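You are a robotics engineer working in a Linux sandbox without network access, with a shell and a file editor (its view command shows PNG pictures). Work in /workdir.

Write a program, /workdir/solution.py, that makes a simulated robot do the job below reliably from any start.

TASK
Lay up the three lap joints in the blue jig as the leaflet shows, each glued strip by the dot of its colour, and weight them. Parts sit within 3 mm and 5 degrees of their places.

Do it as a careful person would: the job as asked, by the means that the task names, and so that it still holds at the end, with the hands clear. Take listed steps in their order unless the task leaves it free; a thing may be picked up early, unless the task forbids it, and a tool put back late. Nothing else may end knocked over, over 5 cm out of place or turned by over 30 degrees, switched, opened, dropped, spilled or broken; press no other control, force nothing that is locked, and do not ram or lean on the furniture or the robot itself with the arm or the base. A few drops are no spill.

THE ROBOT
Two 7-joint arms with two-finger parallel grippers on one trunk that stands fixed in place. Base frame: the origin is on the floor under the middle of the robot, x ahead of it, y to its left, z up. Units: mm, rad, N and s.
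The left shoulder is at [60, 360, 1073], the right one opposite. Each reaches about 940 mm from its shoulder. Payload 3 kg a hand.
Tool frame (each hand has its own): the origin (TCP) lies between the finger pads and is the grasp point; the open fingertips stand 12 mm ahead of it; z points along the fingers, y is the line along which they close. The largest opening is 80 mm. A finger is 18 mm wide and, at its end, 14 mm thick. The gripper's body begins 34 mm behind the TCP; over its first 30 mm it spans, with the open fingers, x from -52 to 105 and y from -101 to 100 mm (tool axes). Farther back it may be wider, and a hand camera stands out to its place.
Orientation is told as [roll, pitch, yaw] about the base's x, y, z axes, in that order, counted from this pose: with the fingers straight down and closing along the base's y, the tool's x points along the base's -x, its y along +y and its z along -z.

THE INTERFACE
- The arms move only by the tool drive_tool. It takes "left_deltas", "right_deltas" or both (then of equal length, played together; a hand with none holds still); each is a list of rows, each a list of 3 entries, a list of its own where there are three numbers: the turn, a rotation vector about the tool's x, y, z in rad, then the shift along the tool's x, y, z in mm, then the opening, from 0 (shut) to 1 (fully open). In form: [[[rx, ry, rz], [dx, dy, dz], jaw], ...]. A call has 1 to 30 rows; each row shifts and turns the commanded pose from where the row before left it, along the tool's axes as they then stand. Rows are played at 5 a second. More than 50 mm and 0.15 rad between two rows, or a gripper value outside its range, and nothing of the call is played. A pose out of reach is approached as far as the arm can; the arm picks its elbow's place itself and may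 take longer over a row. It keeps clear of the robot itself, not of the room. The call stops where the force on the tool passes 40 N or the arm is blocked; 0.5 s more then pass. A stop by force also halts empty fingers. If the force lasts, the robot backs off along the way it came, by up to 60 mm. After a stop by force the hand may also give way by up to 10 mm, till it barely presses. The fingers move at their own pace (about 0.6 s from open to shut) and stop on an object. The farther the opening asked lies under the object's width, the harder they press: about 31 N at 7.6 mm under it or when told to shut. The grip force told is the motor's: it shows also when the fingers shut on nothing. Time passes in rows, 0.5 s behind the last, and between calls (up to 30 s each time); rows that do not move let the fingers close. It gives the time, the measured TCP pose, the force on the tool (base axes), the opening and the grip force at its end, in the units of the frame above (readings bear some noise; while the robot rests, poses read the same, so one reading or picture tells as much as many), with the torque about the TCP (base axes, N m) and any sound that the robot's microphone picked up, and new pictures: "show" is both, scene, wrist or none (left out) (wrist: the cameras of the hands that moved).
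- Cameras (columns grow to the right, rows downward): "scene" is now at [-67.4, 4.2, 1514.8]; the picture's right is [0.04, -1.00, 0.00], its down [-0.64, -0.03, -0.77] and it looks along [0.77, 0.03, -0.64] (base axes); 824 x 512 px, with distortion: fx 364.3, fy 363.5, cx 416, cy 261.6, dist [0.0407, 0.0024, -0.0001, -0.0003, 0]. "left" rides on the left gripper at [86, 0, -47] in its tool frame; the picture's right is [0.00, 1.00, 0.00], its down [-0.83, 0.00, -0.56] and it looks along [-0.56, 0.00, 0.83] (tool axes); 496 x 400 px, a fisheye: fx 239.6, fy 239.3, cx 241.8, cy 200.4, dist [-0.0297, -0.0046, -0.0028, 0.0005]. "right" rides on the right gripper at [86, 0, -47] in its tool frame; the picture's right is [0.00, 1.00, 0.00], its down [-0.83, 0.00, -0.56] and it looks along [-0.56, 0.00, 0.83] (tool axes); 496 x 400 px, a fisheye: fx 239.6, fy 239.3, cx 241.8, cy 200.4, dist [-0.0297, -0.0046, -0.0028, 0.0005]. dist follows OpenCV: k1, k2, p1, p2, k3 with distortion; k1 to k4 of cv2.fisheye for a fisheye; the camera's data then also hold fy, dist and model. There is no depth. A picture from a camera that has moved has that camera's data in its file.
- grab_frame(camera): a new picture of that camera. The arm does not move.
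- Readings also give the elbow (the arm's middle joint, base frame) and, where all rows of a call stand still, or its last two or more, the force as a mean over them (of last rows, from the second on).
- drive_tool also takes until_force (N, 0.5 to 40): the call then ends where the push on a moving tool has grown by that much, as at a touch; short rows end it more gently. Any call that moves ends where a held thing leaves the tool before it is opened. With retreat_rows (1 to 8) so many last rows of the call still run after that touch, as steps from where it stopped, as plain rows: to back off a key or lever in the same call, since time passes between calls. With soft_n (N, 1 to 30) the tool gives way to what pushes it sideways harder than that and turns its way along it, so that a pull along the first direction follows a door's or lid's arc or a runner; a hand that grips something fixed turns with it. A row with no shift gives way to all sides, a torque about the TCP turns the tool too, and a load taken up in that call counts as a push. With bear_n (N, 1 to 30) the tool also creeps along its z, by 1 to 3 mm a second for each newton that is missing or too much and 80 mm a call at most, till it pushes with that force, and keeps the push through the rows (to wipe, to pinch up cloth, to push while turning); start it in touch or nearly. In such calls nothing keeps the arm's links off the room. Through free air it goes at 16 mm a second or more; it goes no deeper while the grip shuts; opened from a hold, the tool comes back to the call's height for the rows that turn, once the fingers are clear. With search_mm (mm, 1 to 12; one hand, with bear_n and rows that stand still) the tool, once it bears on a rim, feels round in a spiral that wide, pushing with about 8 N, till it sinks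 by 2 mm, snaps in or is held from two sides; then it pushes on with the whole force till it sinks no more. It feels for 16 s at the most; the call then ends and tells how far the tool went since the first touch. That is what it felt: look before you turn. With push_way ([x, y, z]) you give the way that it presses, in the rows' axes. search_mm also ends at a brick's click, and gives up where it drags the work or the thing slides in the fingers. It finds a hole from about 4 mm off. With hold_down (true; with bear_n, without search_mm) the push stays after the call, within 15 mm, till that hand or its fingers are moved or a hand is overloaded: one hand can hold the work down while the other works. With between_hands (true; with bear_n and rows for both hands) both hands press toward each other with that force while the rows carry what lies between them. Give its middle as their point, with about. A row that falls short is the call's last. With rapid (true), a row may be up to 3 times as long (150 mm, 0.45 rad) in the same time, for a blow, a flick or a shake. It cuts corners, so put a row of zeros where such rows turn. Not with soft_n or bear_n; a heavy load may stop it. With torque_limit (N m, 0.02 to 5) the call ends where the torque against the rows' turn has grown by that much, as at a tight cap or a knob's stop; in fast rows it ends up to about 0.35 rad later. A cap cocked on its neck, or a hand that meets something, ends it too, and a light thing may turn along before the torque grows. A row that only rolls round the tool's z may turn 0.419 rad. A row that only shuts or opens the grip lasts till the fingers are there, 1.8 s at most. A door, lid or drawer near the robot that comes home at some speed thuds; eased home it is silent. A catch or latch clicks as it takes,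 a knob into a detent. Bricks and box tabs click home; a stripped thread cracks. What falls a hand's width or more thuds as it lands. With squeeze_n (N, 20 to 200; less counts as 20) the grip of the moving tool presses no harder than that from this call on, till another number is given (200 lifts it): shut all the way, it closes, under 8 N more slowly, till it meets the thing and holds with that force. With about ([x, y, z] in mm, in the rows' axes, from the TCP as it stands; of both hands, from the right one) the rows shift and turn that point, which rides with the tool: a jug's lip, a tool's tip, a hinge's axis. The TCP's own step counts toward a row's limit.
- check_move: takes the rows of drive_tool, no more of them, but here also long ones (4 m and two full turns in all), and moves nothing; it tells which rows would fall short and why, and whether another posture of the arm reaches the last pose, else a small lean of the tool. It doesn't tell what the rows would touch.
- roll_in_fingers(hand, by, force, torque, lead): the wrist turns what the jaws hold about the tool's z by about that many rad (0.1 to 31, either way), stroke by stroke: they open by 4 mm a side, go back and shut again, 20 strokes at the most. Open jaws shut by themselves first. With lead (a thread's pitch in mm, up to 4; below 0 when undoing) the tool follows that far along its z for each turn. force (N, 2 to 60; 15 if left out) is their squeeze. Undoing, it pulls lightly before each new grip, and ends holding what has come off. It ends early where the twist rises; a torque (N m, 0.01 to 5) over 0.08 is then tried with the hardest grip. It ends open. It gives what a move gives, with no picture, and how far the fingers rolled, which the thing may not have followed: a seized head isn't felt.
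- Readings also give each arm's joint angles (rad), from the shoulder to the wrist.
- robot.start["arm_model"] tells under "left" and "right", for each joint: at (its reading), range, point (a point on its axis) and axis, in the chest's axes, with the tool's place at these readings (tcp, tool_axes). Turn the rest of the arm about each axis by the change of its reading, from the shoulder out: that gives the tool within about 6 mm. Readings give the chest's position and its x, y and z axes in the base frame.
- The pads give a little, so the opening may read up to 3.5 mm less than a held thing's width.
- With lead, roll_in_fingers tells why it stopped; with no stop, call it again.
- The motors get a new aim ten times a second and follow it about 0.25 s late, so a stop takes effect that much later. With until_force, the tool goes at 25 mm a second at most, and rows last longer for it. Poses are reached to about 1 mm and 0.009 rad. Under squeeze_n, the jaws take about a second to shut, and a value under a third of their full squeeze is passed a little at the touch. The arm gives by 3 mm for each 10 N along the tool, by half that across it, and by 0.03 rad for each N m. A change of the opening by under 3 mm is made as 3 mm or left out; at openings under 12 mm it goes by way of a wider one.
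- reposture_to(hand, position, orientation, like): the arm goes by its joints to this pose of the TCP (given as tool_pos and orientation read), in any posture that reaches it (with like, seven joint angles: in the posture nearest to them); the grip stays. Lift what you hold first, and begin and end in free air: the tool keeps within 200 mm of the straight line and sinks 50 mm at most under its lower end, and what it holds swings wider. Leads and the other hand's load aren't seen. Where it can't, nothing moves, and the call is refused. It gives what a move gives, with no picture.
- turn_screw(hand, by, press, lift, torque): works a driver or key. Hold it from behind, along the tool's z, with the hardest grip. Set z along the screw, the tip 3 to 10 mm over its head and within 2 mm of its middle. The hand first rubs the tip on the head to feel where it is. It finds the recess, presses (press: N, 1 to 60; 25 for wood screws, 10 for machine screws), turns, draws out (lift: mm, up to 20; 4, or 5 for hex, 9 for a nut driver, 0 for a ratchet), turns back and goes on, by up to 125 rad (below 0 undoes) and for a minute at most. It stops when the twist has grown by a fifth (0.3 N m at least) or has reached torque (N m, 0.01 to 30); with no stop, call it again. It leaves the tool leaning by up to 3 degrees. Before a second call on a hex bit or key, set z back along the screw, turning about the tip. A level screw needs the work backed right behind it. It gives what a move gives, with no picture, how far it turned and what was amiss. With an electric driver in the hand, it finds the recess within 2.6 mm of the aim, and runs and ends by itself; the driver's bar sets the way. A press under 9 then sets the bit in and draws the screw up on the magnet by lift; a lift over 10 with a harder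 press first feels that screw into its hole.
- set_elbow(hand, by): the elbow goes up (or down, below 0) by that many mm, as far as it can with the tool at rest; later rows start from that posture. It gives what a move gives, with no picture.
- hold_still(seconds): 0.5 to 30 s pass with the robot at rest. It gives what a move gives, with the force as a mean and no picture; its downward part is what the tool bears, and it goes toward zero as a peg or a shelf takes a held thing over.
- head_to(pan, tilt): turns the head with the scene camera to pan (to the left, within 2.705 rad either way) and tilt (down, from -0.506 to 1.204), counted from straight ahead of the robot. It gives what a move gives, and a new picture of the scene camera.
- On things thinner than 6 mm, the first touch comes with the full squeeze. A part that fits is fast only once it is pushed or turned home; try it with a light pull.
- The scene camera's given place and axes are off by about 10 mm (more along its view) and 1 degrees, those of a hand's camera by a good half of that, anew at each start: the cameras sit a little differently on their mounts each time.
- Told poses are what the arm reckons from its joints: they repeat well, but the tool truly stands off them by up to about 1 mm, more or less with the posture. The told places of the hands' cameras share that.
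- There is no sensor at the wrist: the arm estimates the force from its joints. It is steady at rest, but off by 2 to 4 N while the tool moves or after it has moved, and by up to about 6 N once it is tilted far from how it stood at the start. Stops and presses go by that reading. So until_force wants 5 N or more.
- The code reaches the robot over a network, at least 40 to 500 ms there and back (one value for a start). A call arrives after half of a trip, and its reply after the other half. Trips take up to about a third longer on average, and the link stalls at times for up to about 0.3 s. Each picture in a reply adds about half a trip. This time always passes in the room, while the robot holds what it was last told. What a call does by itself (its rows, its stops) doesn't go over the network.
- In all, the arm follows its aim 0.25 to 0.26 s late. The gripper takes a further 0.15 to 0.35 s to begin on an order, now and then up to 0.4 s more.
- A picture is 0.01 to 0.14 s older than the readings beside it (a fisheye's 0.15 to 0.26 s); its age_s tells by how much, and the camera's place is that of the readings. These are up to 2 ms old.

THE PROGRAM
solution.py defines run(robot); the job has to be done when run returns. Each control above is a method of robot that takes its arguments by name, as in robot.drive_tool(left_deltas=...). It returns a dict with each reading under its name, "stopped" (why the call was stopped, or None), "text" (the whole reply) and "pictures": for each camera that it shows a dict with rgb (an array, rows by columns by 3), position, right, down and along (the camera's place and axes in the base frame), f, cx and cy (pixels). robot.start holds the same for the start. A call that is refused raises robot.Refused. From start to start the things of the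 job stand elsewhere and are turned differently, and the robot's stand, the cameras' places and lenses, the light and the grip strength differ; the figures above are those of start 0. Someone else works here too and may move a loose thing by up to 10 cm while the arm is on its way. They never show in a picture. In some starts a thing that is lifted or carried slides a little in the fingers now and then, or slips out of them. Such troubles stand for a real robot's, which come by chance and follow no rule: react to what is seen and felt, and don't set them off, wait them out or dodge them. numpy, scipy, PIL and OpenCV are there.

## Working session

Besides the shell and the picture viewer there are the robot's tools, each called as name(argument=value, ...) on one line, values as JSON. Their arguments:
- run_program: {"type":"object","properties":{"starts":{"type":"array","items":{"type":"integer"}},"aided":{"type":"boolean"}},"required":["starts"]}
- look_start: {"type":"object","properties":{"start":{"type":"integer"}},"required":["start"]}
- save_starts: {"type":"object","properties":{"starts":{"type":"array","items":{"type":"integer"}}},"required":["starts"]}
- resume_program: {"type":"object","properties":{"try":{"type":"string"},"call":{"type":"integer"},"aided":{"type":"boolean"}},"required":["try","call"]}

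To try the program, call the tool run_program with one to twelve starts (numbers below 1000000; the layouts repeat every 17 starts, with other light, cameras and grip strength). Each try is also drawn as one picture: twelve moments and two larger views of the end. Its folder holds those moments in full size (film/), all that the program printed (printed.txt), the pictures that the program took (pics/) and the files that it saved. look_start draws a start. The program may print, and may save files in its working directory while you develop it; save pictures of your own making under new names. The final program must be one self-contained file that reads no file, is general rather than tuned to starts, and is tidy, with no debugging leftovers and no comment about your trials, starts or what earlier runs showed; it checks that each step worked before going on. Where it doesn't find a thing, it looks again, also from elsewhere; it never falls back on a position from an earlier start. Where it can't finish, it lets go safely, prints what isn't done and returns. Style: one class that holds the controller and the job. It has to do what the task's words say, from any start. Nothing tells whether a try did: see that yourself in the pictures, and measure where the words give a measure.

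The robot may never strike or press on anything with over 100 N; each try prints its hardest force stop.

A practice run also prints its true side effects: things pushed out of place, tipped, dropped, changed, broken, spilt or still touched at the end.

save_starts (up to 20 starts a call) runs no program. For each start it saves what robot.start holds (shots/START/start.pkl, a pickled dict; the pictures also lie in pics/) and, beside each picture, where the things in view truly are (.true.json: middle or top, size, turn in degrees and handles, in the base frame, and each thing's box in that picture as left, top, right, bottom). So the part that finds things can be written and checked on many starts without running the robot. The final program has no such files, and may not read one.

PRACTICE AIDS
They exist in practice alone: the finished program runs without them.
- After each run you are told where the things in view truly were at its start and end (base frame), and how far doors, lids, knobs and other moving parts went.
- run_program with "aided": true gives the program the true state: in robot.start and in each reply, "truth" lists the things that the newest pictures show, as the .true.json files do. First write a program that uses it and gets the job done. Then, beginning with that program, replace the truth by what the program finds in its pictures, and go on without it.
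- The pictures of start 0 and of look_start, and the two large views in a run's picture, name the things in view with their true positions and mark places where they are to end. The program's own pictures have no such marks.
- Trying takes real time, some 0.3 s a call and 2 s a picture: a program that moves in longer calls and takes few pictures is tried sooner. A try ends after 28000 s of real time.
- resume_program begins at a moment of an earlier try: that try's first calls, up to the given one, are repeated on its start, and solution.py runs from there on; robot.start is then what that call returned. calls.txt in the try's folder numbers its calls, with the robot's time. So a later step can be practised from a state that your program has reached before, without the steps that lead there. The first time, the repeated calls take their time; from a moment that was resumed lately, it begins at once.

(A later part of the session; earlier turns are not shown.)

```bash
cd /workdir && ls && ls src dev && wc -l src/*.py solution.py && python dev/brief.py 019
```

```text
dev
pics
runs
shots
solution.py
src
start0
dev:
a.png
all.png
b.png
base.py
brief.py
build.sh
cal.pkl
cam.py
debug.py
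drop.py
drops.py
e1.py
e2.py
e3.py
e4.py
e5.py
e6.py
ed.py
fit1.py
he7.pkl
lay.py
m2.py
m3.py
mont.py
off.py
scans.py
src_v1
src_v2
src_v3
t1.py
t10.py
t10b.py
t11.py
t12.py
t13.py
t14.py
t15.py
t16.py
t17.py
t18.py
t19.py
t2.py
t20.py
t21.py
t22.py
t23.py
t3.py
t4.py
t5.py
t6.py
t7.py
t8.py
t9.py
x1.py

src:
00_head.py
10_init.py
20_body.py
30_vision.py
35_jig.py
40_find.py
50_plan.py
60_job.py
90_run.py
   143 src/00_head.py
    25 src/10_init.py
   134 src/20_body.py
   278 src/30_vision.py
   125 src/35_jig.py
   213 src/40_find.py
   227 src/50_plan.py
   315 src/60_job.py
     4 src/90_run.py
  1564 solution.py
  3028 total
## 019_start100  cal0.16 SCAN cal0.16 SCAN
   guide bar: r c1.9 o0 r0 p-0 y0 | <v72 bar 0.66> 1.2 <v73 bar 0.60> 0.7 <v74 bar 0.64> sunk -0.3 1.1 lies 0.7
   weight silver: r c0.1 o0 r0 p-0 y0 | 1.1 1.3 0.1 <v97 bare 0.64> <v97 bare 0.65> <v97 bare 0.47> sunk 0.8 0.8 lies 1.1
## 019_start101  cal0.14 SCAN cal0.15 SCAN
   glued green strip: l c8.6 o23 r3 p-10 y180 | 0.8 0.5 sunk -0.9 -0.0 lies 2.4
   plain green strip: r c15.6 o16 r-3 p-15 y-179 | <v55 strip 0.47> <v55 strip 0.47> !!slid v55 [0.44 -0.11 -1.65 | 1.7 -4.1 0.1] 1.1 0.3 sunk 0.4 0.8 lies 0.8
   weight green: r c5.8 o-1 r0 p-15 y0 | 0.7 <v84 bare 0.57> <v84 bare 0.57> <v84 bare 0.57> sunk 1.1 1.1 lies 0.7
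   weight orange: r c1.4 o-0 r0 p-5 y0 | 0.2 <v91 bare 0.54> sunk 0.6 0.6 lies 1.3
## 019_start102  cal0.12 SCAN cal0.18 SCAN
   weight orange: r c0.2 o0 r0 p-0 y0 | 0.6 <v93 bare 0.65> <v93 bare 0.66> <v93 bare 0.39> sunk 0.5 0.5 lies 1.1
## 019_start103  cal0.18 SCAN cal0.18 SCAN
   glued silver strip: l c2.3 o14 r0 p-0 y180 | !!load not seen v29 holding False SCAN lies 1.1
   guide bar: r c1.6 o0 r0 p-0 y0 | <v74 bar 0.52> <v74 bar 0.52> !!slid v74 [2.20 0.46 -1.54 | -0.4 -0.2 -0.0] 0.4 sunk -0.3 0.2 lies 0.9
   weight orange: r c0.2 o0 r0 p-0 y0 | 0.4 <v92 bare 0.60> <v92 bare 0.60> <v92 bare 0.61> sunk 0.2 0.2 lies 0.9
## 019_start104  cal0.17 SCAN cal0.25 SCAN
   disc orange: r c4.7 o0 r0 p-0 y0 | 0.1 stop <v48 disc 0.62> <v48 disc 0.62> <v48 disc 0.52> sunk 1.0 1.0 lies 0.7
   plain orange strip: r c5.4 o13 r0 p5 y180 | 0.6 <v66 strip 0.65> <v66 strip 0.61> sunk 0.3 1.1 lies 0.8
   weight green: r c0.1 o0 r0 p-0 y0 | 0.9 0.6 <v87 bare 0.50> <v87 bare 0.51> <v87 bare 0.51> sunk 0.6 0.6 lies 1.0
   weight orange: r c0.0 o0 r0 p-0 y0 | 0.0 <v94 bare 0.45> <v94 bare 0.50> <v94 bare 0.44> sunk 0.5 0.5 lies 1.0
   weight silver: r c0.0 o0 r0 p-0 y0 | <v99 bare 0.67> 0.1 <v100 bare 0.45> <v100 bare 0.45> <v100 bare 0.42> sunk 0.3 0.3 lies 0.9
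## 019_start105  cal0.14 SCAN cal0.18 SCAN SCAN
   plain silver strip: l c12.2 o-3 r0 p-10 y0 | STOP( stopped in row 5 (left hand): the held thing left the tool; the commanded pose is now the measured one ) SCAN !!no plan direct 3.7s l c56.7 o26 r18 p-0 y180 | STOP( None ) STOP( None ) TAKEFAIL SCAN !!no plan direct 4.4s l c60.6 o30 r12 p-0 y180 | stop TAKEFAIL SCAN !!no plan direct 4.5s l c62.1 o47 r12 p-5 y179 | stop TAKEFAIL SCAN !!no plan direct 4.5s l c69.7 o39 r12 p-5 y179 | stop TAKEFAIL SCAN !!no plan direct 4.1s l c85.9 o22 r12 p-0 y180 | stop TAKEFAIL SCAN l c80.0 o22 r0 p-0 y180 | stop !!set aside stop SCAN r c10.3 o14 r0 p-0 y0 | 0.4 sunk 0.4 0.6 lies 1.1
   weight silver: r c0.1 o0 r0 p-0 y0 | STOP( stopped in row 1 (right hand): the held thing left the tool; the commanded pose is now the measured one ) SCAN r c0.1 o0 r0 p-0 y0 | 0.7 stop <v141 bare 0.66> sunk 0.7 0.7 lies 1.2
## 019_start106  cal0.14 SCAN cal0.15 SCAN
   plain orange strip: r c8.0 o19 r0 p-10 y180 | 0.2 <v60 strip 0.61> sunk -0.5 0.4 lies 1.2
   weight orange: r c0.1 o0 r0 p-0 y0 | 1.1 0.6 <v88 bare 0.57> <v88 bare 0.55> <v88 bare 0.58> sunk -0.1 -0.1 lies 1.3
   weight silver: r c0.1 o0 r0 p-0 y0 | 0.9 0.6 <v96 bare 0.54> <v96 bare 0.61> <v96 bare 0.55> sunk 0.5 0.5 lies 1.5
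## 019_start107  cal0.16 SCAN cal0.24 SCAN
   glued silver strip: l c2.3 o14 r0 p-0 y180 | <v27 strip 0.47> <v27 strip 0.47> !!slid v27 [-10.93 -0.70 -4.19 | -3.0 -12.8 -0.1] 0.4 stop sunk 0.1 0.1 lies 1.1
   guide bar: r c4.4 o-1 r0 p-10 y0 | <v71 bar 0.63> <v71 bar 0.63> <v71 bar 0.65> <v72 bar 0.61> <v72 bar 0.62> <v72 bar 0.63> 0.9 0.7 <v74 bar 0.67> <v74 bar 0.66> sunk 0.1 0.4 lies 0.6
   weight green: r c10.5 o1 r0 p25 y0 | <v78 bare 0.54> 0.3 sunk 0.8 0.8 lies 2.0
   weight orange: r c2.6 o-1 r0 p-10 y0 | <v87 bare 0.66> 0.1 <v88 bare 0.58> <v88 bare 0.58> <v88 bare 0.40> sunk 1.2 1.2 lies 0.9
   weight silver: r c0.2 o0 r0 p-0 y0 | 0.4 <v95 bare 0.61> <v95 bare 0.58> <v95 bare 0.58> sunk 1.0 1.0 lies 1.4
## 019_start108  cal0.11 SCAN cal0.18 SCAN
   disc silver: r c6.8 o-1 r0 p-10 y0 | !!slid v47 [4.05 0.64 -0.37 | 2.5 -1.9 -0.0] 0.6 stop stop sunk NOT 10.4 10.4 2.2 0.2 stop sunk NOT 10.6 10.6 2.9 1.0 1.3 0.4 stop sunk -0.6 -0.6 lies 0.3
   guide bar: r c1.6 o0 r0 p-0 y0 | <v82 bar 0.63> <v82 bar 0.63> <v82 bar 0.61> <v83 bar 0.66> <v84 bar 0.66> 0.5 <v85 bar 0.58> <v85 bar 0.62> sunk -0.1 0.2 lies 0.6
   weight orange: r c0.1 o0 r0 p-0 y0 | 0.8 <v100 bare 0.60> <v100 bare 0.40> sunk 0.5 0.5 lies 0.8
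   weight silver: r c0.1 o0 r0 p-0 y0 | 1.1 0.2 stop <v108 bare 0.56> <v108 bare 0.57> sunk 1.2 1.2 lies 1.5
## 019_start109  cal0.12 SCAN cal0.54 SCAN
   glued green strip: l c3.0 o14 r0 p-0 y180 | !!slid v15 [-0.24 0.39 -1.87 | -0.8 -4.6 -0.2] 0.8 sunk -0.7 0.1 lies 1.4
   disc orange: r c2.6 o0 r0 p-0 y0 | 0.5 stop <v43 disc 0.48> sunk -0.9 -0.9 lies 0.3
   guide bar: r c1.6 o0 r0 p-0 y0 | <v72 bar 0.63> <v72 bar 0.63> !!slid v72 [0.36 -0.10 -3.10 | 0.9 0.0 -0.1] 0.5 sunk 0.2 0.3 lies 0.2
   weight orange: r c0.2 o0 r0 p-0 y0 | 0.2 <v88 bare 0.56> <v88 bare 0.66> <v88 bare 0.62> sunk 0.6 0.6 lies 1.3
   weight silver: r c0.2 o0 r0 p-0 y0 | 0.4 <v95 bare 0.61> <v95 bare 0.61> <v95 bare 0.67> sunk 1.1 1.1 lies 1.2
```

```bash
cd /workdir && cat src/00_head.py src/10_init.py src/20_body.py
```

```text
"""Lay up three lap joints in the blue bonding jig and weight them.

The leaflet's order: glued strips on the pins by their dots, spacer discs on the far pins, plain
strips over disc and glue, the guide bar on its posts, and a weight through each hole of the bar.

Poses are 4 x 4 matrices in the base frame (mm, rad). A part's origin is the middle of its top face;
a strip's x points to its hole. The jig's origin is the middle of its rails' tops, and its x runs
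along the rails, away from the dots.
"""
import itertools
from types import SimpleNamespace as Record

import cv2
import numpy as np
from scipy.ndimage import gaussian_filter1d, maximum_filter
from scipy.spatial.transform import Rotation

# The jig.
RAILS = (50.0, 0.0, -50.0)
RAIL_HEIGHT, PLATE_DROP = 24.0, 9.5
PIN_X, PIN_HEIGHT, DOT_X = 81.25, 11.5, -108.2
GUIDE_X, GUIDE_Y, GUIDE_HEIGHT = 22.0, 16.1, 10.1
POST_Y, POST_SHOULDER, POST_HEIGHT = 88.0, 26.0, 44.0

# The parts: half length, half width, height, holes as (x, radius), how far below the top the fingertips may reach
# (the best first), the stands under each as (x, half length, half width), and the room kept under it on the way.
SHAPES = {
    "strip": Record(a=50.0, b=12.5, height=2.0, round=False, holes=[(37.5, 3.5)],
                    depths=(7.6, 5.4, 3.4, 1.8), stands=[(0, 35, 6)], headroom=14.0),
    "disc": Record(a=12.0, b=12.0, height=2.5, round=True, holes=[(0.0, 3.7)],
                   depths=(8.0, 5.8, 3.8, 2.3), stands=[(0, 5.5, 5.5)], headroom=10.0),
    "bar": Record(a=100.0, b=13.0, height=10.0, round=False,
                  holes=[(-88.0, 5.6), (-50.0, 6.6), (0.0, 6.6), (50.0, 6.6), (88.0, 5.6)],
                  depths=(14.0, 7.6, 4.0), stands=[(-70, 5, 11), (70, 5, 11)], headroom=14.0),
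    "weight": Record(a=14.5, b=14.5, height=66.0, round=True, holes=[],
                     depths=(26.0, 20.0, 14.0, 37.0), stands=[], headroom=20.0),
}
DEPTH_COSTS = (0.0, 1.5, 12.0, 30.0)
GLUE_X, GLUE_HEIGHT, CHAMFER = -37.5, 1.3, 1.0
STRIP_COLOURS = ("green", "orange", "silver")
HEAD_HEIGHT, STEM_RADIUS = 30.0, 4.85
BOARD_HEIGHT, STAND_HEIGHT, RACK_HEIGHT = 8.0, 16.0, 46.0
LEAFLET_HALF_WIDTH, LEAFLET_HEIGHT, LEAFLET_SLOPE = 210.0, 255.0, 0.56
USUAL_BENCH = 830.0
SEEN, SURE = 0.75, 0.93
MAP_CORNER, MAP_SIZE, MARGINS = (250, -900), (900, 1800), (2.0, 3.3, 5.0)

# The robot.
SIDE = {"left": 1.0, "right": -1.0}
SHOULDER = {hand: np.array([60.0, 360.0 * side, 1073.0]) for hand, side in SIDE.items()}
ARM_LENGTH, WRIST_OFFSET, WRIST_TO_TCP = 719.4, 88.0, 207.0
TWIST_MIDDLE, TWIST_RANGE = 0.785, 2.862
AIM_STEPS = np.array([1.0, 1.0, 1.0, *np.radians([0.5, 0.5, 0.5])])
FULL_OPENING, JAW_PLAY, LEAST_SPARE = 80.0, 9.0, 5.0
DOWN = np.diag([-1.0, 1.0, -1.0, 1.0])


def pose(x=0.0, y=0.0, z=0.0, roll=0.0, pitch=0.0, yaw=0.0):
    cr, sr, cp, sp, cy, sy = (f(a) for a in (roll, pitch, yaw) for f in (np.cos, np.sin))
    return np.array([[cy * cp, cy * sp * sr - sy * cr, cy * sp * cr + sy * sr, x],
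                     [sy * cp, sy * sp * sr + cy * cr, sy * sp * cr - cy * sr, y],
                     [-sp, cp * sr, cp * cr, z],
                     [0.0, 0.0, 0.0, 1.0]])


def numbers(frame):
    """The six arguments of pose() that give this frame."""
    return np.array([*frame[:3, 3], np.arctan2(frame[2, 1], frame[2, 2]),
                     -np.arcsin(np.clip(frame[2, 0], -1, 1)), np.arctan2(frame[1, 0], frame[0, 0])])


def apply(frame, points):
    return np.asarray(points) @ frame[:3, :3].T + frame[:3, 3]


def inverse(frame):
    return np.linalg.inv(frame)


def raised(frame, by):
    return pose(z=by) @ frame


def unit(vectors):
    return vectors / np.maximum(np.linalg.norm(vectors, axis=-1, keepdims=True), 1e-9)


def wrap(angle):
    return (angle + np.pi) % (2 * np.pi) - np.pi


def line(start, end, count):
    """Points along a straight edge, each with the edge's direction."""
    start, end = np.array(start, float), np.array(end, float)
    points = start + np.outer((np.arange(count) + 0.5) / count, end - start)
    return np.hstack([points, np.tile(unit(end - start), (count, 1))])


def arc(x, y, z, radius, count, middle=0.0, half=np.pi):
    """Points along a level arc, each with the arc's direction: anticlockwise, unless half is negative."""
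    angles = middle + half * ((2 * np.arange(count) + 1) / count - 1)
    c, s, way = np.cos(angles), np.sin(angles), np.sign(half)
    return np.stack([x + radius * c, y + radius * s, z + 0 * c, -way * s, way * c, 0 * c], 1)


def oblong(y, z, a, b, along, across):
    """The two long and the two short edges of a level rectangle, running anticlockwise."""
    return ([line((s * (a - 2), y + s * b, z), (s * (2 - a), y + s * b, z), along) for s in (1, -1)]
            + [line((s * a, y + s * (2 - b), z), (s * a, y + s * (b - 2), z), across) for s in (1, -1)])


def trunk(x, y, radius, top, foot, eye, count):
    """What shows of an upright cylinder's wall from eye: its two sides and the near part of its foot."""
    distance, facing = np.hypot(eye[0] - x, eye[1] - y), np.arctan2(eye[1] - y, eye[0] - x)
    half = np.arccos(radius / max(distance, 1.2 * radius))
    sides = [(x + radius * np.cos(angle), y + radius * np.sin(angle)) for angle in (facing - half, facing + half)]
    return ([line((*side, top), (*side, foot + 1.5), count) for side in sides]
            + [arc(x, y, foot, radius, int(3 + 0.8 * radius), facing, 0.75 * half)])


def corners(low, high):
    return np.array(list(itertools.product(*zip(low, high))), float)


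def solid(frame, a, b, is_round=False, height=0.0):
    """The corners of a block, or points on a cylinder's rims, under a frame in the middle of its top."""
    rim = arc(0, 0, 0, 1, 20)[:, :3] if is_round else corners((-1, -1, 0), (1, 1, 0))[::2]
    return apply(frame, np.vstack([rim * (a, b, 0) - (0, 0, down) for down in (0, height)]))


def gap(one, other):
    """How far apart two frames' origins are, seen from above."""
    return np.linalg.norm(one[:2, 3] - other[:2, 3])


def tilt(frame):
    return np.arccos(np.clip(frame[2, 2], -1, 1))


def levelled(frame):
    return pose(*frame[:3, 3], yaw=numbers(frame)[5])


class LapJointJob:
    """Finds the jig and the parts with the cameras, and lays the parts up one by one."""

    def __init__(self, robot):
        self.robot = robot
        self.reply = robot.start
        self.aim = {hand: self.stance(hand, self.tool_pose(robot.start, hand)) for hand in SIDE}
        self.opening = dict.fromkeys(SIDE, FULL_OPENING)
        self.hand = None
        self.gain = {}
        self.mount = {camera: np.eye(4) for camera in (*SIDE, "scene")}
        self.bench = USUAL_BENCH
        self.jig = None
        self.seats = []
        self.loose = []
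        self.stands = []
        self.fixtures = []
        self.boards = []
        self.racks = []
        self.leaflet = []
        self.failed_grasps = []
        self.missed = []
        self.grips = {}
        self.load = None

    # ------------------------------------------------------------------ the arms

    @staticmethod
    def tool_pose(reply, hand):
        return pose(*reply[hand + "_tool_pos"], *reply[hand + "_orientation"]) @ DOWN

    @property
    def tool(self):
        return self.tool_pose(self.reply, self.hand)

    @staticmethod
    def hand_boxes(narrow, wide):
        """The hand as boxes in the tool frame, for openings in that range: pads, fingers, body, camera, wrist."""
        n, w = narrow / 2, wide / 2
        boxes = [((-9, n, -6), (9, w + 14, 12)), ((-9, -w - 14, -6), (9, -n, 12)),
                 ((-12, n + 5, -34), (12, w + 24, -6)), ((-12, -w - 24, -34), (12, -n - 5, -6)),
                 ((-20, -102, -95), (20, 102, -34)), ((-24, -102, -95), (24, 102, -48)),
                 ((-52, -17, -82), (-24, 17, -42)), ((72, -15, -85), (98, 15, -45)), ((24, -15, -95), (110, 15, -58)),
                 ((-50, -50, -250), (50, 50, -95))]
        return [(np.array(low, float), np.array(high, float)) for low, high in boxes]

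    @staticmethod
    def reach(hand, tool):
        """The reach that the arm has to spare at a pose, and the wrist's twist from the middle of its range."""
        x, y, z = (SHOULDER[hand] - tool[:3, 3]) @ tool[:3, :3]
        spare = ARM_LENGTH - np.hypot(z + WRIST_TO_TCP, np.hypot(x, y) - WRIST_OFFSET)
        return spare, wrap(np.arctan2(y, x) + SIDE[hand] * TWIST_MIDDLE)

    def stance(self, hand, tool):
        """A tool pose as six numbers, with the yaw counted the way that the wrist can wind."""
        values = numbers(tool @ DOWN)
        x, y = values[:2] - SHOULDER[hand][:2]
        rough = np.arctan2(y, x) + self.reach(hand, tool)[1] - SIDE[hand] * TWIST_MIDDLE
        values[5] = rough + wrap(values[5] - rough)
        return values

    def within_reach(self, stance):
        """The stance, drawn toward the shoulder if the arm is too short for it."""
        stance = np.array(stance, float)
        for _ in range(3):
            lack = max(LEAST_SPARE - 2 - self.reach(self.hand, pose(*stance) @ DOWN)[0], 0)
            stance[:2] += lack * unit(SHOULDER[self.hand][:2] - stance[:2])
        return stance

    def path(self, stances, step):
        """Stances about a step apart that lead through these, as straight as the arm's reach allows."""
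        for longest in (step, 1.2 * step + 2):
            path = [self.aim[self.hand]]
            for goal in stances:
                goal = self.within_reach(goal)
                way = goal - path[-1]
                count = int(max(np.linalg.norm(way[:3]) / longest, np.abs(way[3:]).sum() / 0.13)) + 1
                path += [self.within_reach(goal - way * k / count) for k in reversed(range(count))]
            stances = path[1:]

    def drive(self, stances, step=38.0, **options):
        """Move the working hand from stance to stance. Tells whether it got there."""
        hand, path = self.hand, self.path(stances, step)
        for first in range(0, len(path) - 1, 30):
            some = path[first:first + 31]
            moves = [DOWN @ inverse(pose(*one)) @ pose(*other) @ DOWN for one, other in zip(some, some[1:])]
            rows = [[Rotation.from_matrix(move[:3, :3]).as_rotvec().tolist(), move[:3, 3].tolist(),
                     self.opening[hand] / FULL_OPENING] for move in moves]
            self.reply = self.robot.drive_tool(**{hand + "_deltas": rows}, **options)
            self.aim[hand] = some[-1]
            reached = self.stance(hand, self.tool)
            miss = reached - some[-1]
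            astray = np.linalg.norm(miss[:3]) > 8 or np.abs(wrap(miss[3:])).max() > 0.08
            if self.reply["stopped"] or astray or "bear_n" in options:
                self.aim[hand] = reached
                return False
        return True

    def nudge(self, tool, **options):
        """Move by what lies between the measured pose and this one, in the whole steps that the arm makes."""
        way = numbers(tool @ DOWN) - numbers(self.tool @ DOWN)
        way[3:] = wrap(way[3:])
        return self.drive([self.aim[self.hand] + AIM_STEPS * np.rint(way / AIM_STEPS)], **options)

    def rise(self, by, step=15.0):
        return self.drive([self.aim[self.hand] + [0, 0, by, 0, 0, 0]], step)

    def lower(self, by, step=3.0, force=8.0):
        """Go straight down, but only till the hand meets something. Tells whether the way was free."""
        return self.drive([self.aim[self.hand] - [0, 0, by, 0, 0, 0]], step, until_force=force)

    def safe_height(self, stance):
        """The TCP's height at which the hand and its load pass over everything."""
        points = [corners(*box) for box in self.hand_boxes(0, FULL_OPENING / 2)]
        if self.load:
            points.append(solid(*self.block(self.load.kind, self.load.held)))
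        hang = stance[2] - apply(pose(*stance) @ DOWN, np.vstack(points))[:, 2].min()
        tops = [solid(*self.block(part.kind, part.pose))[:, 2].max() for part in self.laid() + self.loose]
        return max([self.bench + RACK_HEIGHT + HEAD_HEIGHT] + tops) + 10 + hang

    def travel(self, tool, opening=FULL_OPENING):
        """Go up, and across above everything, to a pose at or above this one. Empty fingers open on the way."""
        up, over = self.aim[self.hand].copy(), self.stance(self.hand, tool)
        height = max(self.safe_height(up), self.safe_height(over))
        up[2], over[2] = max(up[2], height), max(over[2], height)
        if not self.load and opening != self.opening[self.hand]:
            self.drive([up])
            self.opening[self.hand] = opening
        return self.drive([up, over], 25.0 if self.load else 38.0)

    def carry(self, tool):
        """Take the load to a pose at or above this one, in a low arc that keeps clear of everything."""
        kind, way, ground = self.load.kind, self.path([self.stance(self.hand, tool)], 18), self.ground(8)
        clouds = (self.hand_cloud(kind), 6), (apply(self.load.held, self.body(kind)), SHAPES[kind].headroom)
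        least = way[:, 2] + [max(room - self.clearance(ground, apply(pose(*stance) @ DOWN, cloud))
                                 for cloud, room in clouds) for stance in way]
        least[[0, -1]] = np.maximum(least, way[:, 2])[[0, -1]]
        least = maximum_filter(least, 3)
        way[:, 2] = np.minimum(np.maximum.accumulate(least), np.maximum.accumulate(least[::-1])[::-1])
        return self.rise(way[0, 2] - self.aim[self.hand][2], step=6) and self.drive(way[1:], 25.0)

    def set_opening(self, opening):
        self.opening[self.hand] = opening
        self.drive([self.aim[self.hand]])

    def look(self):
        self.drive([self.aim[self.hand]], show="wrist")
        return self.make_view(self.reply, self.hand)

    def park(self):
        """Take the working hand back from the bench, out of the other's way."""
        self.travel(pose(430, 480 * SIDE[self.hand], 1130) @ DOWN)

    def use(self, hand):
        if hand != self.hand:
            self.park()
            self.hand = hand
```

```bash
cd /workdir && cat src/30_vision.py src/35_jig.py
```

```text
    # ------------------------------------------------------------------ pictures

    def make_view(self, reply, camera):
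        """A picture with its colours balanced, its camera's pose and what of the hand hides."""
        picture = reply["pictures"][camera]
        told = np.eye(4)
        told[:3, :3] = Rotation.from_matrix(
            np.stack([picture[key] for key in ("right", "down", "along")], 1)).as_matrix()
        told[:3, 3] = picture["position"]
        rgb = np.asarray(picture["rgb"], np.float32)
        if camera not in self.gain:
            # Most of what a camera sees is grey.
            lit = rgb[(rgb.min(-1) > 20) & (rgb.max(-1) < 245)]
            self.gain[camera] = np.median(lit.mean(1, keepdims=True) / lit, 0)
        view = Record(camera=camera, told=told, eye=told @ self.mount[camera], lens=picture,
                      image=rgb * self.gain[camera], screens=[], slopes={})
        if camera in SIDE:
            view.tool, width = self.tool_pose(reply, camera), reply[camera + "_width"]
            view.screens = [(view.tool, *box) for box in self.hand_boxes(width - 1, width + 4)[:5]]
        return view

    @staticmethod
    def project(view, points, eye=None):
        """The pixels at which points of the base frame show."""
        eye = view.eye if eye is None else eye
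        x, y, z = np.moveaxis((points - eye[:3, 3]) @ eye[:3, :3], -1, 0)
        lens = view.lens
        k = lens["dist"]
        r = np.maximum(np.hypot(x, y), 1e-9)
        if lens["model"] == "fisheye":
            t = np.minimum(np.arctan2(r, z), 1.4)
            q = t * t
            scale = t * (1 + q * (k[0] + q * (k[1] + q * (k[2] + q * k[3])))) / r
        else:
            z = np.maximum(z, 0.4 * r)
            q = (r / z) ** 2
            scale = (1 + q * (k[0] + q * k[1])) / z
        return np.stack([lens["cx"] + lens["f"] * x * scale, lens["cy"] + lens["fy"] * y * scale], -1)

    def visible(self, view, points, screens=()):
        """Which points lie in the picture, with no box (frame, low corner, high corner) before them."""
        u, v = np.moveaxis(self.project(view, points), -1, 0)
        rows, columns = view.image.shape[:2]
        seen = (u > 5) & (u < columns - 6) & (v > 5) & (v < rows - 6)
        if view.camera in SIDE:
            seen &= np.hypot(u - view.lens["cx"], v - view.lens["cy"]) < 0.96 * view.lens["f"]
        for frame, low, high in (*view.screens, *screens):
            into = inverse(frame)
            eye = apply(into, view.eye[:3, 3])
            ray = apply(into, points) - eye
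            ray[np.abs(ray) < 1e-9] = 1e-9
            one, other = (low - eye) / ray, (high - eye) / ray
            enters, leaves = np.minimum(one, other).max(-1), np.maximum(one, other).min(-1)
            seen &= ~((enters < leaves) & (enters < 1) & (leaves > 0))
        return seen

    @staticmethod
    def pixels(image, at):
        at = np.asarray(at, np.float32)
        return cv2.remap(image, at[..., 0], at[..., 1], cv2.INTER_LINEAR, borderMode=cv2.BORDER_REPLICATE)

    def colours(self, view, frame, spots):
        """The colours at those spots of a frame that the picture shows."""
        points = apply(frame, spots)
        found = self.pixels(view.image, self.project(view, points)[None])[0]
        return found[self.visible(view, points)]

    def from_above(self, view, middle, height, size, step):
        """The picture redrawn as a map of a level plane: image, mask and each cell's place."""
        offsets = np.arange(-size / 2, size / 2, step)
        x, y = np.meshgrid(middle[0] + offsets, middle[1] + offsets)
        places = np.stack([x, y, np.full_like(x, height)], -1)
        return self.pixels(view.image, self.project(view, places)), self.visible(view, places), places

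    @staticmethod
    def slopes(image, blur):
        """Products of the image's slopes, summed over the colours: xx, xy and yy."""
        smooth = cv2.GaussianBlur(image, (0, 0), blur)
        dx, dy = (cv2.Sobel(smooth, cv2.CV_32F, *order, scale=1 / 8) for order in ((1, 0), (0, 1)))
        return np.stack([(dx * dx).sum(-1), (dx * dy).sum(-1), (dy * dy).sum(-1)], -1)

    @staticmethod
    def edge_worth(slopes, tx, ty):
        """From 0 to 1: how clearly the slopes show an edge that runs along (tx, ty)."""
        xx, xy, yy = np.moveaxis(slopes, -1, 0)
        across = np.sqrt(np.maximum(xx * ty * ty - 2 * xy * tx * ty + yy * tx * tx, 0))
        along = np.sqrt(np.maximum(xx + yy - across * across, 0))
        clear = np.maximum(across - 1.5 * along, 0)
        return clear / (clear + 6)

    @staticmethod
    def tint(colours):
        """The name of the colour of a patch, judged where glare has washed it out least."""
        if len(colours) < 3:
            return None
        depth = np.ptp(colours, axis=1) / (colours.max(1) + 10)
        red, green, blue = np.median(colours[depth >= np.percentile(depth, 60)], 0)
        top = max(red, green, blue) + 10
        if min(green - red, 2 * (green - blue)) > 0.14 * top:
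            return "green"
        if red - blue < 0.2 * top:
            return "silver"
        share = (green - blue) / (red - blue)
        return "red" if share < 0.2 else "orange"

    def face_tint(self, views, frame, spots):
        return self.tint(np.vstack([self.colours(view, frame, spots) for view in views]))

    # ------------------------------------------------------------------ fitting outlines

    @staticmethod
    def jig_outline(eye, close):
        """The jig's edges. Close by, the laid strips hide its rails, but its pins and posts show well."""
        pegs = [trunk(0, y, 7.9, POST_SHOULDER - 3, -PLATE_DROP, eye, 6) for y in (POST_Y, -POST_Y)]
        if close:
            pegs += [trunk(0, y, 3.9, POST_HEIGHT - 9, POST_SHOULDER, eye, 4) for y in (POST_Y, -POST_Y)]
            for y, s in itertools.product(RAILS, (1, -1)):
                pegs.append(trunk(s * PIN_X, y, 2.9, 6, 0, eye, 3) + [arc(s * PIN_X, y, PIN_HEIGHT - 0.3, 1.4, 4)])
                pegs += [trunk(s * GUIDE_X, v, 3, 5, -PLATE_DROP, eye, 5) + [arc(s * GUIDE_X, v, GUIDE_HEIGHT, 1.4, 4)]
                         for v in (y + GUIDE_Y, y - GUIDE_Y)]
        return ([(run, PLATE_DROP) for y in RAILS for run in oblong(y, 0, 96.1, 8.05, 24, 4)]
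                + [(arc(DOT_X, y, -PLATE_DROP, 8, 14), 0) for y in RAILS]
                + [(run, 0) for run in oblong(0, -PLATE_DROP - 1.1, 119.6, 99.5, 16, 16)]
                + [(np.vstack(peg), 0) for peg in pegs])

    @staticmethod
    def weight_outline(eye, stem):
        """A weight's edges: its head's rims and wall, and what of its stem the head leaves in view."""
        radius, out = SHAPES["weight"].a, np.hypot(eye[0], eye[1])
        half = np.pi if eye[2] > 0 else 1.1
        runs = [arc(0, 0, -0.5, radius - 0.3, int(9 * half), np.arctan2(eye[1], eye[0]), half)]
        if out > 2 * radius:
            runs += trunk(0, 0, radius - 0.15, -2, 0.7 - HEAD_HEIGHT, eye, 10)
            hidden = HEAD_HEIGHT + 2 + radius * max(eye[2] + HEAD_HEIGHT, 0) / (out - radius)
            if stem and hidden < 60:
                runs += trunk(0, 0, STEM_RADIUS, -hidden, -SHAPES["weight"].height, eye, 10)
        return [(run, 0) for run in runs]

    def outline(self, kind, eye):
        """A thing's edges as seen from eye, in its own frame: runs of points, each with the height of its side."""
        if kind in ("jig", "close jig"):
            return self.jig_outline(eye, kind == "close jig")
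        if kind in ("weight", "bare weight"):
            return self.weight_outline(eye, kind == "bare weight")
        shape = SHAPES[kind]
        rim = [arc(0, 0, 0, shape.a, 36)] if shape.round else oblong(0, 0, shape.a, shape.b, 24, 8)
        return [(run, shape.height) for run in rim + [arc(x, 0, 0, r, 14, half=-np.pi) for x, r in shape.holes]]

    def samples(self, view, kind, frame, screens, lower=False):
        """The outline's points: own places, pixels, directions in the picture, run numbers, and which are in view.

        With lower, they lie on the other edge that may show there: the foot of a side that faces the camera,
        the top of a strip's glue, or the inner rim of a chamfer.
        """
        eye = apply(inverse(frame), view.eye[:3, 3])
        runs = self.outline(kind, eye)
        table = np.vstack([points for points, _ in runs])
        run = np.repeat(np.arange(len(runs)), [len(points) for points, _ in runs])
        own, way = table[:, :3], table[:, 3:]
        if lower:
            facing = np.cross(eye - own, way)[:, 2] > 0
            glue = (own[:, 0] < GLUE_X) & (kind == "strip")
            chamfer = CHAMFER * (run >= 4) * (kind == "bar")
            own += chamfer[:, None] * np.cross(way, (0, 0, 1))
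            own[:, 2] += np.where(facing, -np.array([height for _, height in runs])[run], GLUE_HEIGHT * glue - chamfer)
        at = self.project(view, apply(frame, own))
        along = unit(self.project(view, apply(frame, own + 0.2 * way)) - at)
        return own, at, along, run, self.visible(view, apply(frame, own), screens)

    def edges(self, view, kind, frame, reach, screens=()):
        """For each point of the outline in view, the clearest edge within reach pixels across it."""
        own, at, along, run, seen = (np.concatenate(pair) for pair in zip(
            *(self.samples(view, kind, frame, screens, lower) for lower in (False, True))))
        across = along @ np.array([[0.0, 1.0], [-1.0, 0.0]])
        steps = np.arange(-reach - 3, reach + 3.1, 0.5)
        lines = at[:, None] + steps[:, None] * across[:, None]
        profile = np.mean([self.pixels(view.image, lines + k * along[:, None]) for k in (-1, 0, 1)], 0)
        slope = 2 * np.linalg.norm(gaussian_filter1d(profile, 1.6, axis=1, order=1, mode="nearest"), axis=2)
        worth = (np.where(slope == maximum_filter(slope, (1, 3)), slope, 0) / (1 + (steps / reach) ** 2))[:, 6:-6]
        best = worth.argmax(1) + 6
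        before, top, after = (slope[np.arange(len(own)), best + k] for k in (-1, 0, 1))
        offset = steps[best] + 0.25 * np.clip((before - after) / (before - 2 * top + after - 1e-6), -1, 1)
        good = (top > 5) & (top >= before) & (top >= after)
        # Of a side's upper and lower edge, the clearer one counts.
        count = len(own) // 2
        pick = np.arange(count) + count * (worth.max(1) * seen).reshape(2, count).argmax(0)
        pick = pick[seen[:count]]
        return Record(own=own[pick], at=(at + offset[:, None] * across)[pick], across=across[pick],
                      offset=offset[pick], good=good[pick], run=run[pick])

    def misses(self, view, found, frame, eye=None):
        away = self.project(view, apply(frame, found.own), eye) - found.at
        return (away * found.across).sum(1)[found.good]

    @staticmethod
    def solve(errors, values, spread, scale):
        """Robust least squares, with each value drawn to zero as its spread says."""
        for _ in range(4):
            now = errors(values)
            rates = np.stack([errors(values + step) - now for step in np.eye(len(values)) * 1e-4], 1) * 1e4
            trusted = rates.T / (1 + (now / scale) ** 2)
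            values = values - np.linalg.solve(trusted @ rates + np.diag(spread ** -2.0),
                                              trusted @ now + values / spread ** 2)
        return values

    def fit(self, kind, frame, views, spread, screens=(), reaches=(4, 2.5, 2)):
        """Pull an outline onto the pictures' edges. Gives its pose and how well it is borne out."""
        values = np.zeros(6)
        for reach in reaches:
            found = [self.edges(view, kind, frame @ pose(*values), reach, screens) for view in views]
            values = self.solve(
                lambda v: np.concatenate([self.misses(view, f, frame @ pose(*v)) for view, f in zip(views, found)]),
                values, np.maximum(spread, 1e-5), reach / 4)
        frame = frame @ pose(*values)
        found = [self.edges(view, kind, frame, 2, screens) for view in views]
        hit = np.concatenate([f.good & (np.abs(f.offset) < 1.3) for f in found])
        run = np.concatenate([f.run for f in found])
        shares = {int(r): hit[run == r].mean() for r in np.unique(run) if (run == r).sum() >= 4}
        return Record(pose=frame, shares=shares, support=np.mean(list(shares.values())) if len(hit) >= 20 else 0.0)

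    def best_of(self, kind, frames, views, screens=(), blur=1.2):
        """Of poses near the first one, that whose outline lies best on the pictures' edges."""
        frames = np.array(frames)
        scores = np.zeros(len(frames))
        for view in views:
            own, _, along, run, seen = self.samples(view, kind, frames[0], screens)
            if not seen.any():
                continue
            own, along, run = own[seen], along[seen], run[seen]
            if blur not in view.slopes:
                view.slopes[blur] = self.slopes(view.image, blur)
            for first in range(0, len(frames), 2000):
                some = frames[first:first + 2000]
                at = self.project(view, own @ some[:, :3, :3].transpose(0, 2, 1) + some[:, None, :3, 3])
                worth = self.edge_worth(self.pixels(view.slopes[blur], at), *along.T)
                scores[first:first + 2000] += worth @ np.bincount(run)[run] ** -0.5
        return frames[scores.argmax()]

    def climb(self, kind, frame, views, spread, screens=()):
        """Shift and tilt a pose by ever smaller random steps, keeping those that fit the pictures better."""
        chance = np.random.default_rng(0)
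        pivot = pose(z=-min(SHAPES[kind.split()[-1]].height, HEAD_HEIGHT) / 2)
        for share, blur in ((1, 2), (1, 2), (0.6, 2), (0.6, 1.2), (0.35, 1.2), (0.2, 1.2)):
            steps = chance.normal(size=(900, 6)) * (chance.random((900, 6)) < 0.6) * spread * share
            moves = pivot @ np.array([np.eye(4)] + [pose(*step) for step in steps]) @ inverse(pivot)
            frame = self.best_of(kind, frame @ moves, views, screens, blur)
        return frame

    @staticmethod
    def around(frame, **ranges):
        """The frame itself, then a grid of poses about it; each range is (how far, step)."""
        axes = [np.arange(-far, far + step / 2, step) for far, step in ranges.values()]
        return [frame] + [frame @ pose(**dict(zip(ranges, values))) for values in itertools.product(*axes)]

    def sweep(self, kind, view, middle, rest, count):
        """Where a picture looks most like the outline of a part that has the height and lean of the pose rest."""
        step = 1.5
        image, seen, places = self.from_above(view, middle, rest[2, 3], 480, step)
        slopes = self.slopes(image, 0.9)
        worth = [np.where(seen, self.edge_worth(slopes, np.cos(a), np.sin(a)), 0.2).astype(np.float32)
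                 for a in np.arange(24) * np.pi / 24]
        runs = [run[::2] for run, _ in self.outline(kind, 1e6 * rest[2, :3])]
        table = (np.vstack(runs).reshape(-1, 3) @ rest[:3, :3].T).reshape(-1, 6)
        share = np.concatenate([np.full(len(run), len(run) ** -0.5, np.float32) for run in runs])
        rim, n = int(np.abs(table[:, :2]).max() / step) + 4, len(image)
        worth = [np.pad(w, rim) for w in worth]
        yaws = {"strip": range(0, 360, 3), "bar": range(0, 180, 2), "bare weight": range(0, 360, 5)}.get(kind, [0])
        best, best_yaw = np.zeros((n, n), np.float32), np.zeros((n, n))
        for yaw in np.radians(yaws):
            shifts = np.rint(apply(pose(yaw=yaw), table[:, :3])[:, :2] / step).astype(int) + rim
            ways = np.rint((np.arctan2(table[:, 4], table[:, 3]) + yaw) * 24 / np.pi).astype(int) % 24
            score = sum(s * worth[way][j:j + n, i:i + n] for (i, j), way, s in zip(shifts, ways, share))
            best_yaw[score > best] = yaw
            best = np.maximum(best, score)
        tops = np.argwhere((best == maximum_filter(best, 15)) & (best > 0.33 * share.sum()) & seen)
        tops = sorted(map(tuple, tops), key=lambda cell: -best[cell])[:count]
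        return [pose(*places[cell][:2], yaw=best_yaw[cell]) @ rest for cell in tops]

    # ------------------------------------------------------------------ the jig

    def spot_jig(self, view, middle, size):
        """Where a picture shows a blue plate with three pale rails, up to a half turn; or None."""
        step, height = 3.0, self.bench + RAIL_HEIGHT - 4
        image, seen, places = self.from_above(view, middle, height, size, step)
        blue = np.clip((image[..., 2] - image[..., 0]) / (image.sum(-1) + 30), 0, 0.15) * seen
        x, y = np.meshgrid(*[np.arange(-56, 57) * step] * 2)
        best, found = 0.55, None
        for yaw in np.radians(np.arange(0, 180, 3)):
            u, v = np.abs(x * np.cos(yaw) + y * np.sin(yaw)), np.abs(y * np.cos(yaw) - x * np.sin(yaw))
            model = (u < 120) & (v < 100) & ~((u < 96) & ((v < 8) | (np.abs(v - RAILS[0]) < 8)))
            model = cv2.GaussianBlur(model.astype(np.float32), (0, 0), 1)
            match = cv2.matchTemplate(blue.astype(np.float32) + 1e-4 * image[..., 1] / 255, model, cv2.TM_CCOEFF_NORMED)
            _, score, _, (i, j) = cv2.minMaxLoc(match)
            if score > best:
                best, found = score, pose(*places[j + 56, i + 56, :2], self.bench + RAIL_HEIGHT, yaw=yaw)
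        return found

    def match_jig(self, view, guess):
        """The jig's pose in a hand picture, from a guess that may be a half turn and 2 cm off."""
        fits = []
        for height in (0, -9, 9):
            near = self.around(raised(guess, height), x=(21, 1.5), y=(21, 1.5), yaw=(0.06, 0.02))
            start = self.best_of("jig", near, [view])
            fits += [self.fit("jig", start @ pose(yaw=turn), [view], (9, 9, 9, 0.02, 0.02, 0.1), (), (6, 4, 2.5, 2))
                     for turn in (0, np.pi)]
            if max(fit.support for fit in fits) > 0.9:
                break
        return max(fits, key=lambda fit: fit.support)

    def calibrate(self, hand, views, jigs):
        """Find the hand camera's true mount and the jig's pose from several pictures of the jig."""
        level = pose(*np.mean([jig[:3, 3] for jig in jigs], 0), yaw=numbers(jigs[0])[5])
        found = [self.edges(view, "jig", jig, 2) for view, jig in zip(views, jigs)]
        values, spread = np.zeros(10), np.array([6, 6, 6, 0.012, 0.012, 0.012, 20, 20, 20, 0.05])

        def errors(v):
            jig, mount = level @ pose(*v[6:9], yaw=v[9]), pose(*v[:6])
            return np.concatenate([self.misses(view, f, jig, view.told @ mount) for view, f in zip(views, found)])

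        for scale in (8, 2, 1):
            values = self.solve(errors, values, spread, scale)
        self.mount[hand] = pose(*values[:6])
        for view in views:
            view.eye = view.told @ self.mount[hand]
        return level @ pose(*values[6:9], yaw=values[9]), np.median(np.abs(errors(values)))

    def glimpse_jig(self):
        """The jig's rough pose, from the head's camera."""
        for pan, down in ((0, 0.7), (0.5, 0.7), (-0.5, 0.7), (0, 0.5), (0, 0.95), (0.25, 0.6), (-0.25, 0.6)):
            self.reply = self.robot.head_to(pan=pan, tilt=down)
            jig = self.spot_jig(self.make_view(self.reply, "scene"), (700, 0), 1400)
            if jig is not None:
                return jig
        raise RuntimeError("the jig was not found")

    def look_at(self, spot, yaw, pitch, back, height):
        """A picture of a spot on the bench, with the TCP that far back from it and above the bench."""
        shoulder = SHOULDER[self.hand][:2]
        out = np.array(spot[:2]) - back * np.array([np.cos(yaw), np.sin(yaw)]) - shoulder
        place = shoulder + unit(out) * min(np.linalg.norm(out), 740)
        self.travel(pose(*place, self.bench + height, 0, pitch, yaw) @ DOWN)
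        return self.look()

    def measure_jig(self, guess):
        """Look at the jig from four sides, to find both it and the working hand's camera. Gives the pictures."""
        for lift in (0, 15, 30):
            views, jigs, side = [], [], SIDE[self.hand]
            heading = np.arctan2(*(guess[:2, 3] - SHOULDER[self.hand][:2])[::-1])
            for turn, pitch, back, height in ((0, 0, 20, 170), (-1.6, 0.3, 0, 135), (0, -0.4, 90, 130), (1.3, 0, 20, 145)):
                view = self.look_at(guess[:3, 3], heading + side * turn, pitch, back, height + lift)
                spotted = self.spot_jig(view, guess[:2, 3], 640)
                fit = self.match_jig(view, guess if spotted is None else spotted)
                if fit.support > 0.8:
                    guess = pose(*fit.pose[:2, 3], guess[2, 3], yaw=numbers(fit.pose)[5])
                    views.append(view)
                    jigs.append(fit.pose)
            if len(views) >= 3 and all(gap(jig, guess) < 25 and jig[:3, 0] @ guess[:3, 0] > 0.99 for jig in jigs):
                jig, residue = self.calibrate(self.hand, views, jigs)
                if residue < 0.7:
                    self.jig, self.bench = jig, jig[2, 3] - RAIL_HEIGHT
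                    return views
            if not views:
                self.park()
                guess = self.glimpse_jig()
        raise RuntimeError("the jig could not be measured")

    def find_leaflet(self, views):
        """The leaflet that leans behind the jig, as steps of blocks. Its foot is a long pale edge on the bench."""
        step = 2.0
        maps = [self.from_above(view, self.jig[:2, 3] + (180, 0), self.bench, 1000, step) for view in views]
        places = maps[0][2]
        pale = sum(image.min(-1) * seen for image, seen, _ in maps) / np.maximum(sum(seen for _, seen, _ in maps), 1)
        behind = np.abs(places[..., 0] - self.jig[0, 3] - 220) < 120
        x, y = np.meshgrid(*[np.arange(-110, 111) * step] * 2)
        best, foot = 35.0, None
        for yaw in np.radians(np.arange(-30, 31)):
            u, v = x * np.cos(yaw) + y * np.sin(yaw), y * np.cos(yaw) - x * np.sin(yaw)
            model = np.sign(u) * (np.abs(u) < 12) * (np.abs(v) < LEAFLET_HALF_WIDTH)
            _, score, _, (i, j) = cv2.minMaxLoc(cv2.filter2D(pale, -1, 2 * model / np.abs(model).sum()) * behind)
            if score > best:
                best, foot = score, pose(*places[j, i], yaw=yaw)
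        heights = np.arange(0, LEAFLET_HEIGHT, 5) if foot is not None else []
        return [(foot @ pose(50 + LEAFLET_SLOPE * z, 0, z), 50, LEAFLET_HALF_WIDTH + 5) for z in heights]

    def list_seats(self, views):
        """The places of the parts in the jig's frame, in the leaflet's order, the farthest rail first."""
        rails = sorted(RAILS, key=lambda y: -apply(self.jig, (0, y, 0))[0])
        dots = {y: self.face_tint(views, self.jig, arc(DOT_X, y, -PLATE_DROP, 4, 8)[:, :3]) for y in rails}
        if set(dots.values()) != set(STRIP_COLOURS):
            return []

        def seat(name, kind, place, clear_at, colour=None, glued=False):
            """clear_at is the height above the rails at which the part is free of its pins or hole."""
            entry = clear_at + SHAPES[kind].height - place[2, 3]
            return Record(name=name, kind=kind, place=place, entry=entry, colour=colour, glued=glued, filled=False)

        x = PIN_X - SHAPES["strip"].holes[0][0]
        return ([seat(f"glued {dots[y]} strip", "strip", pose(-x, y, 2, yaw=np.pi), PIN_HEIGHT, dots[y], True) for y in rails]
                + [seat(f"disc of the {dots[y]} joint", "disc", pose(PIN_X, y, 2.5), PIN_HEIGHT) for y in rails]
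                + [seat(f"plain {dots[y]} strip", "strip", pose(x, y, 4.5), PIN_HEIGHT, dots[y]) for y in rails]
                + [seat("guide bar", "bar", pose(0, 0, 36, yaw=np.pi / 2), POST_HEIGHT)]
                + [seat(f"weight on the {dots[y]} joint", "weight", pose(0, y, 70.5), 36) for y in rails])
```

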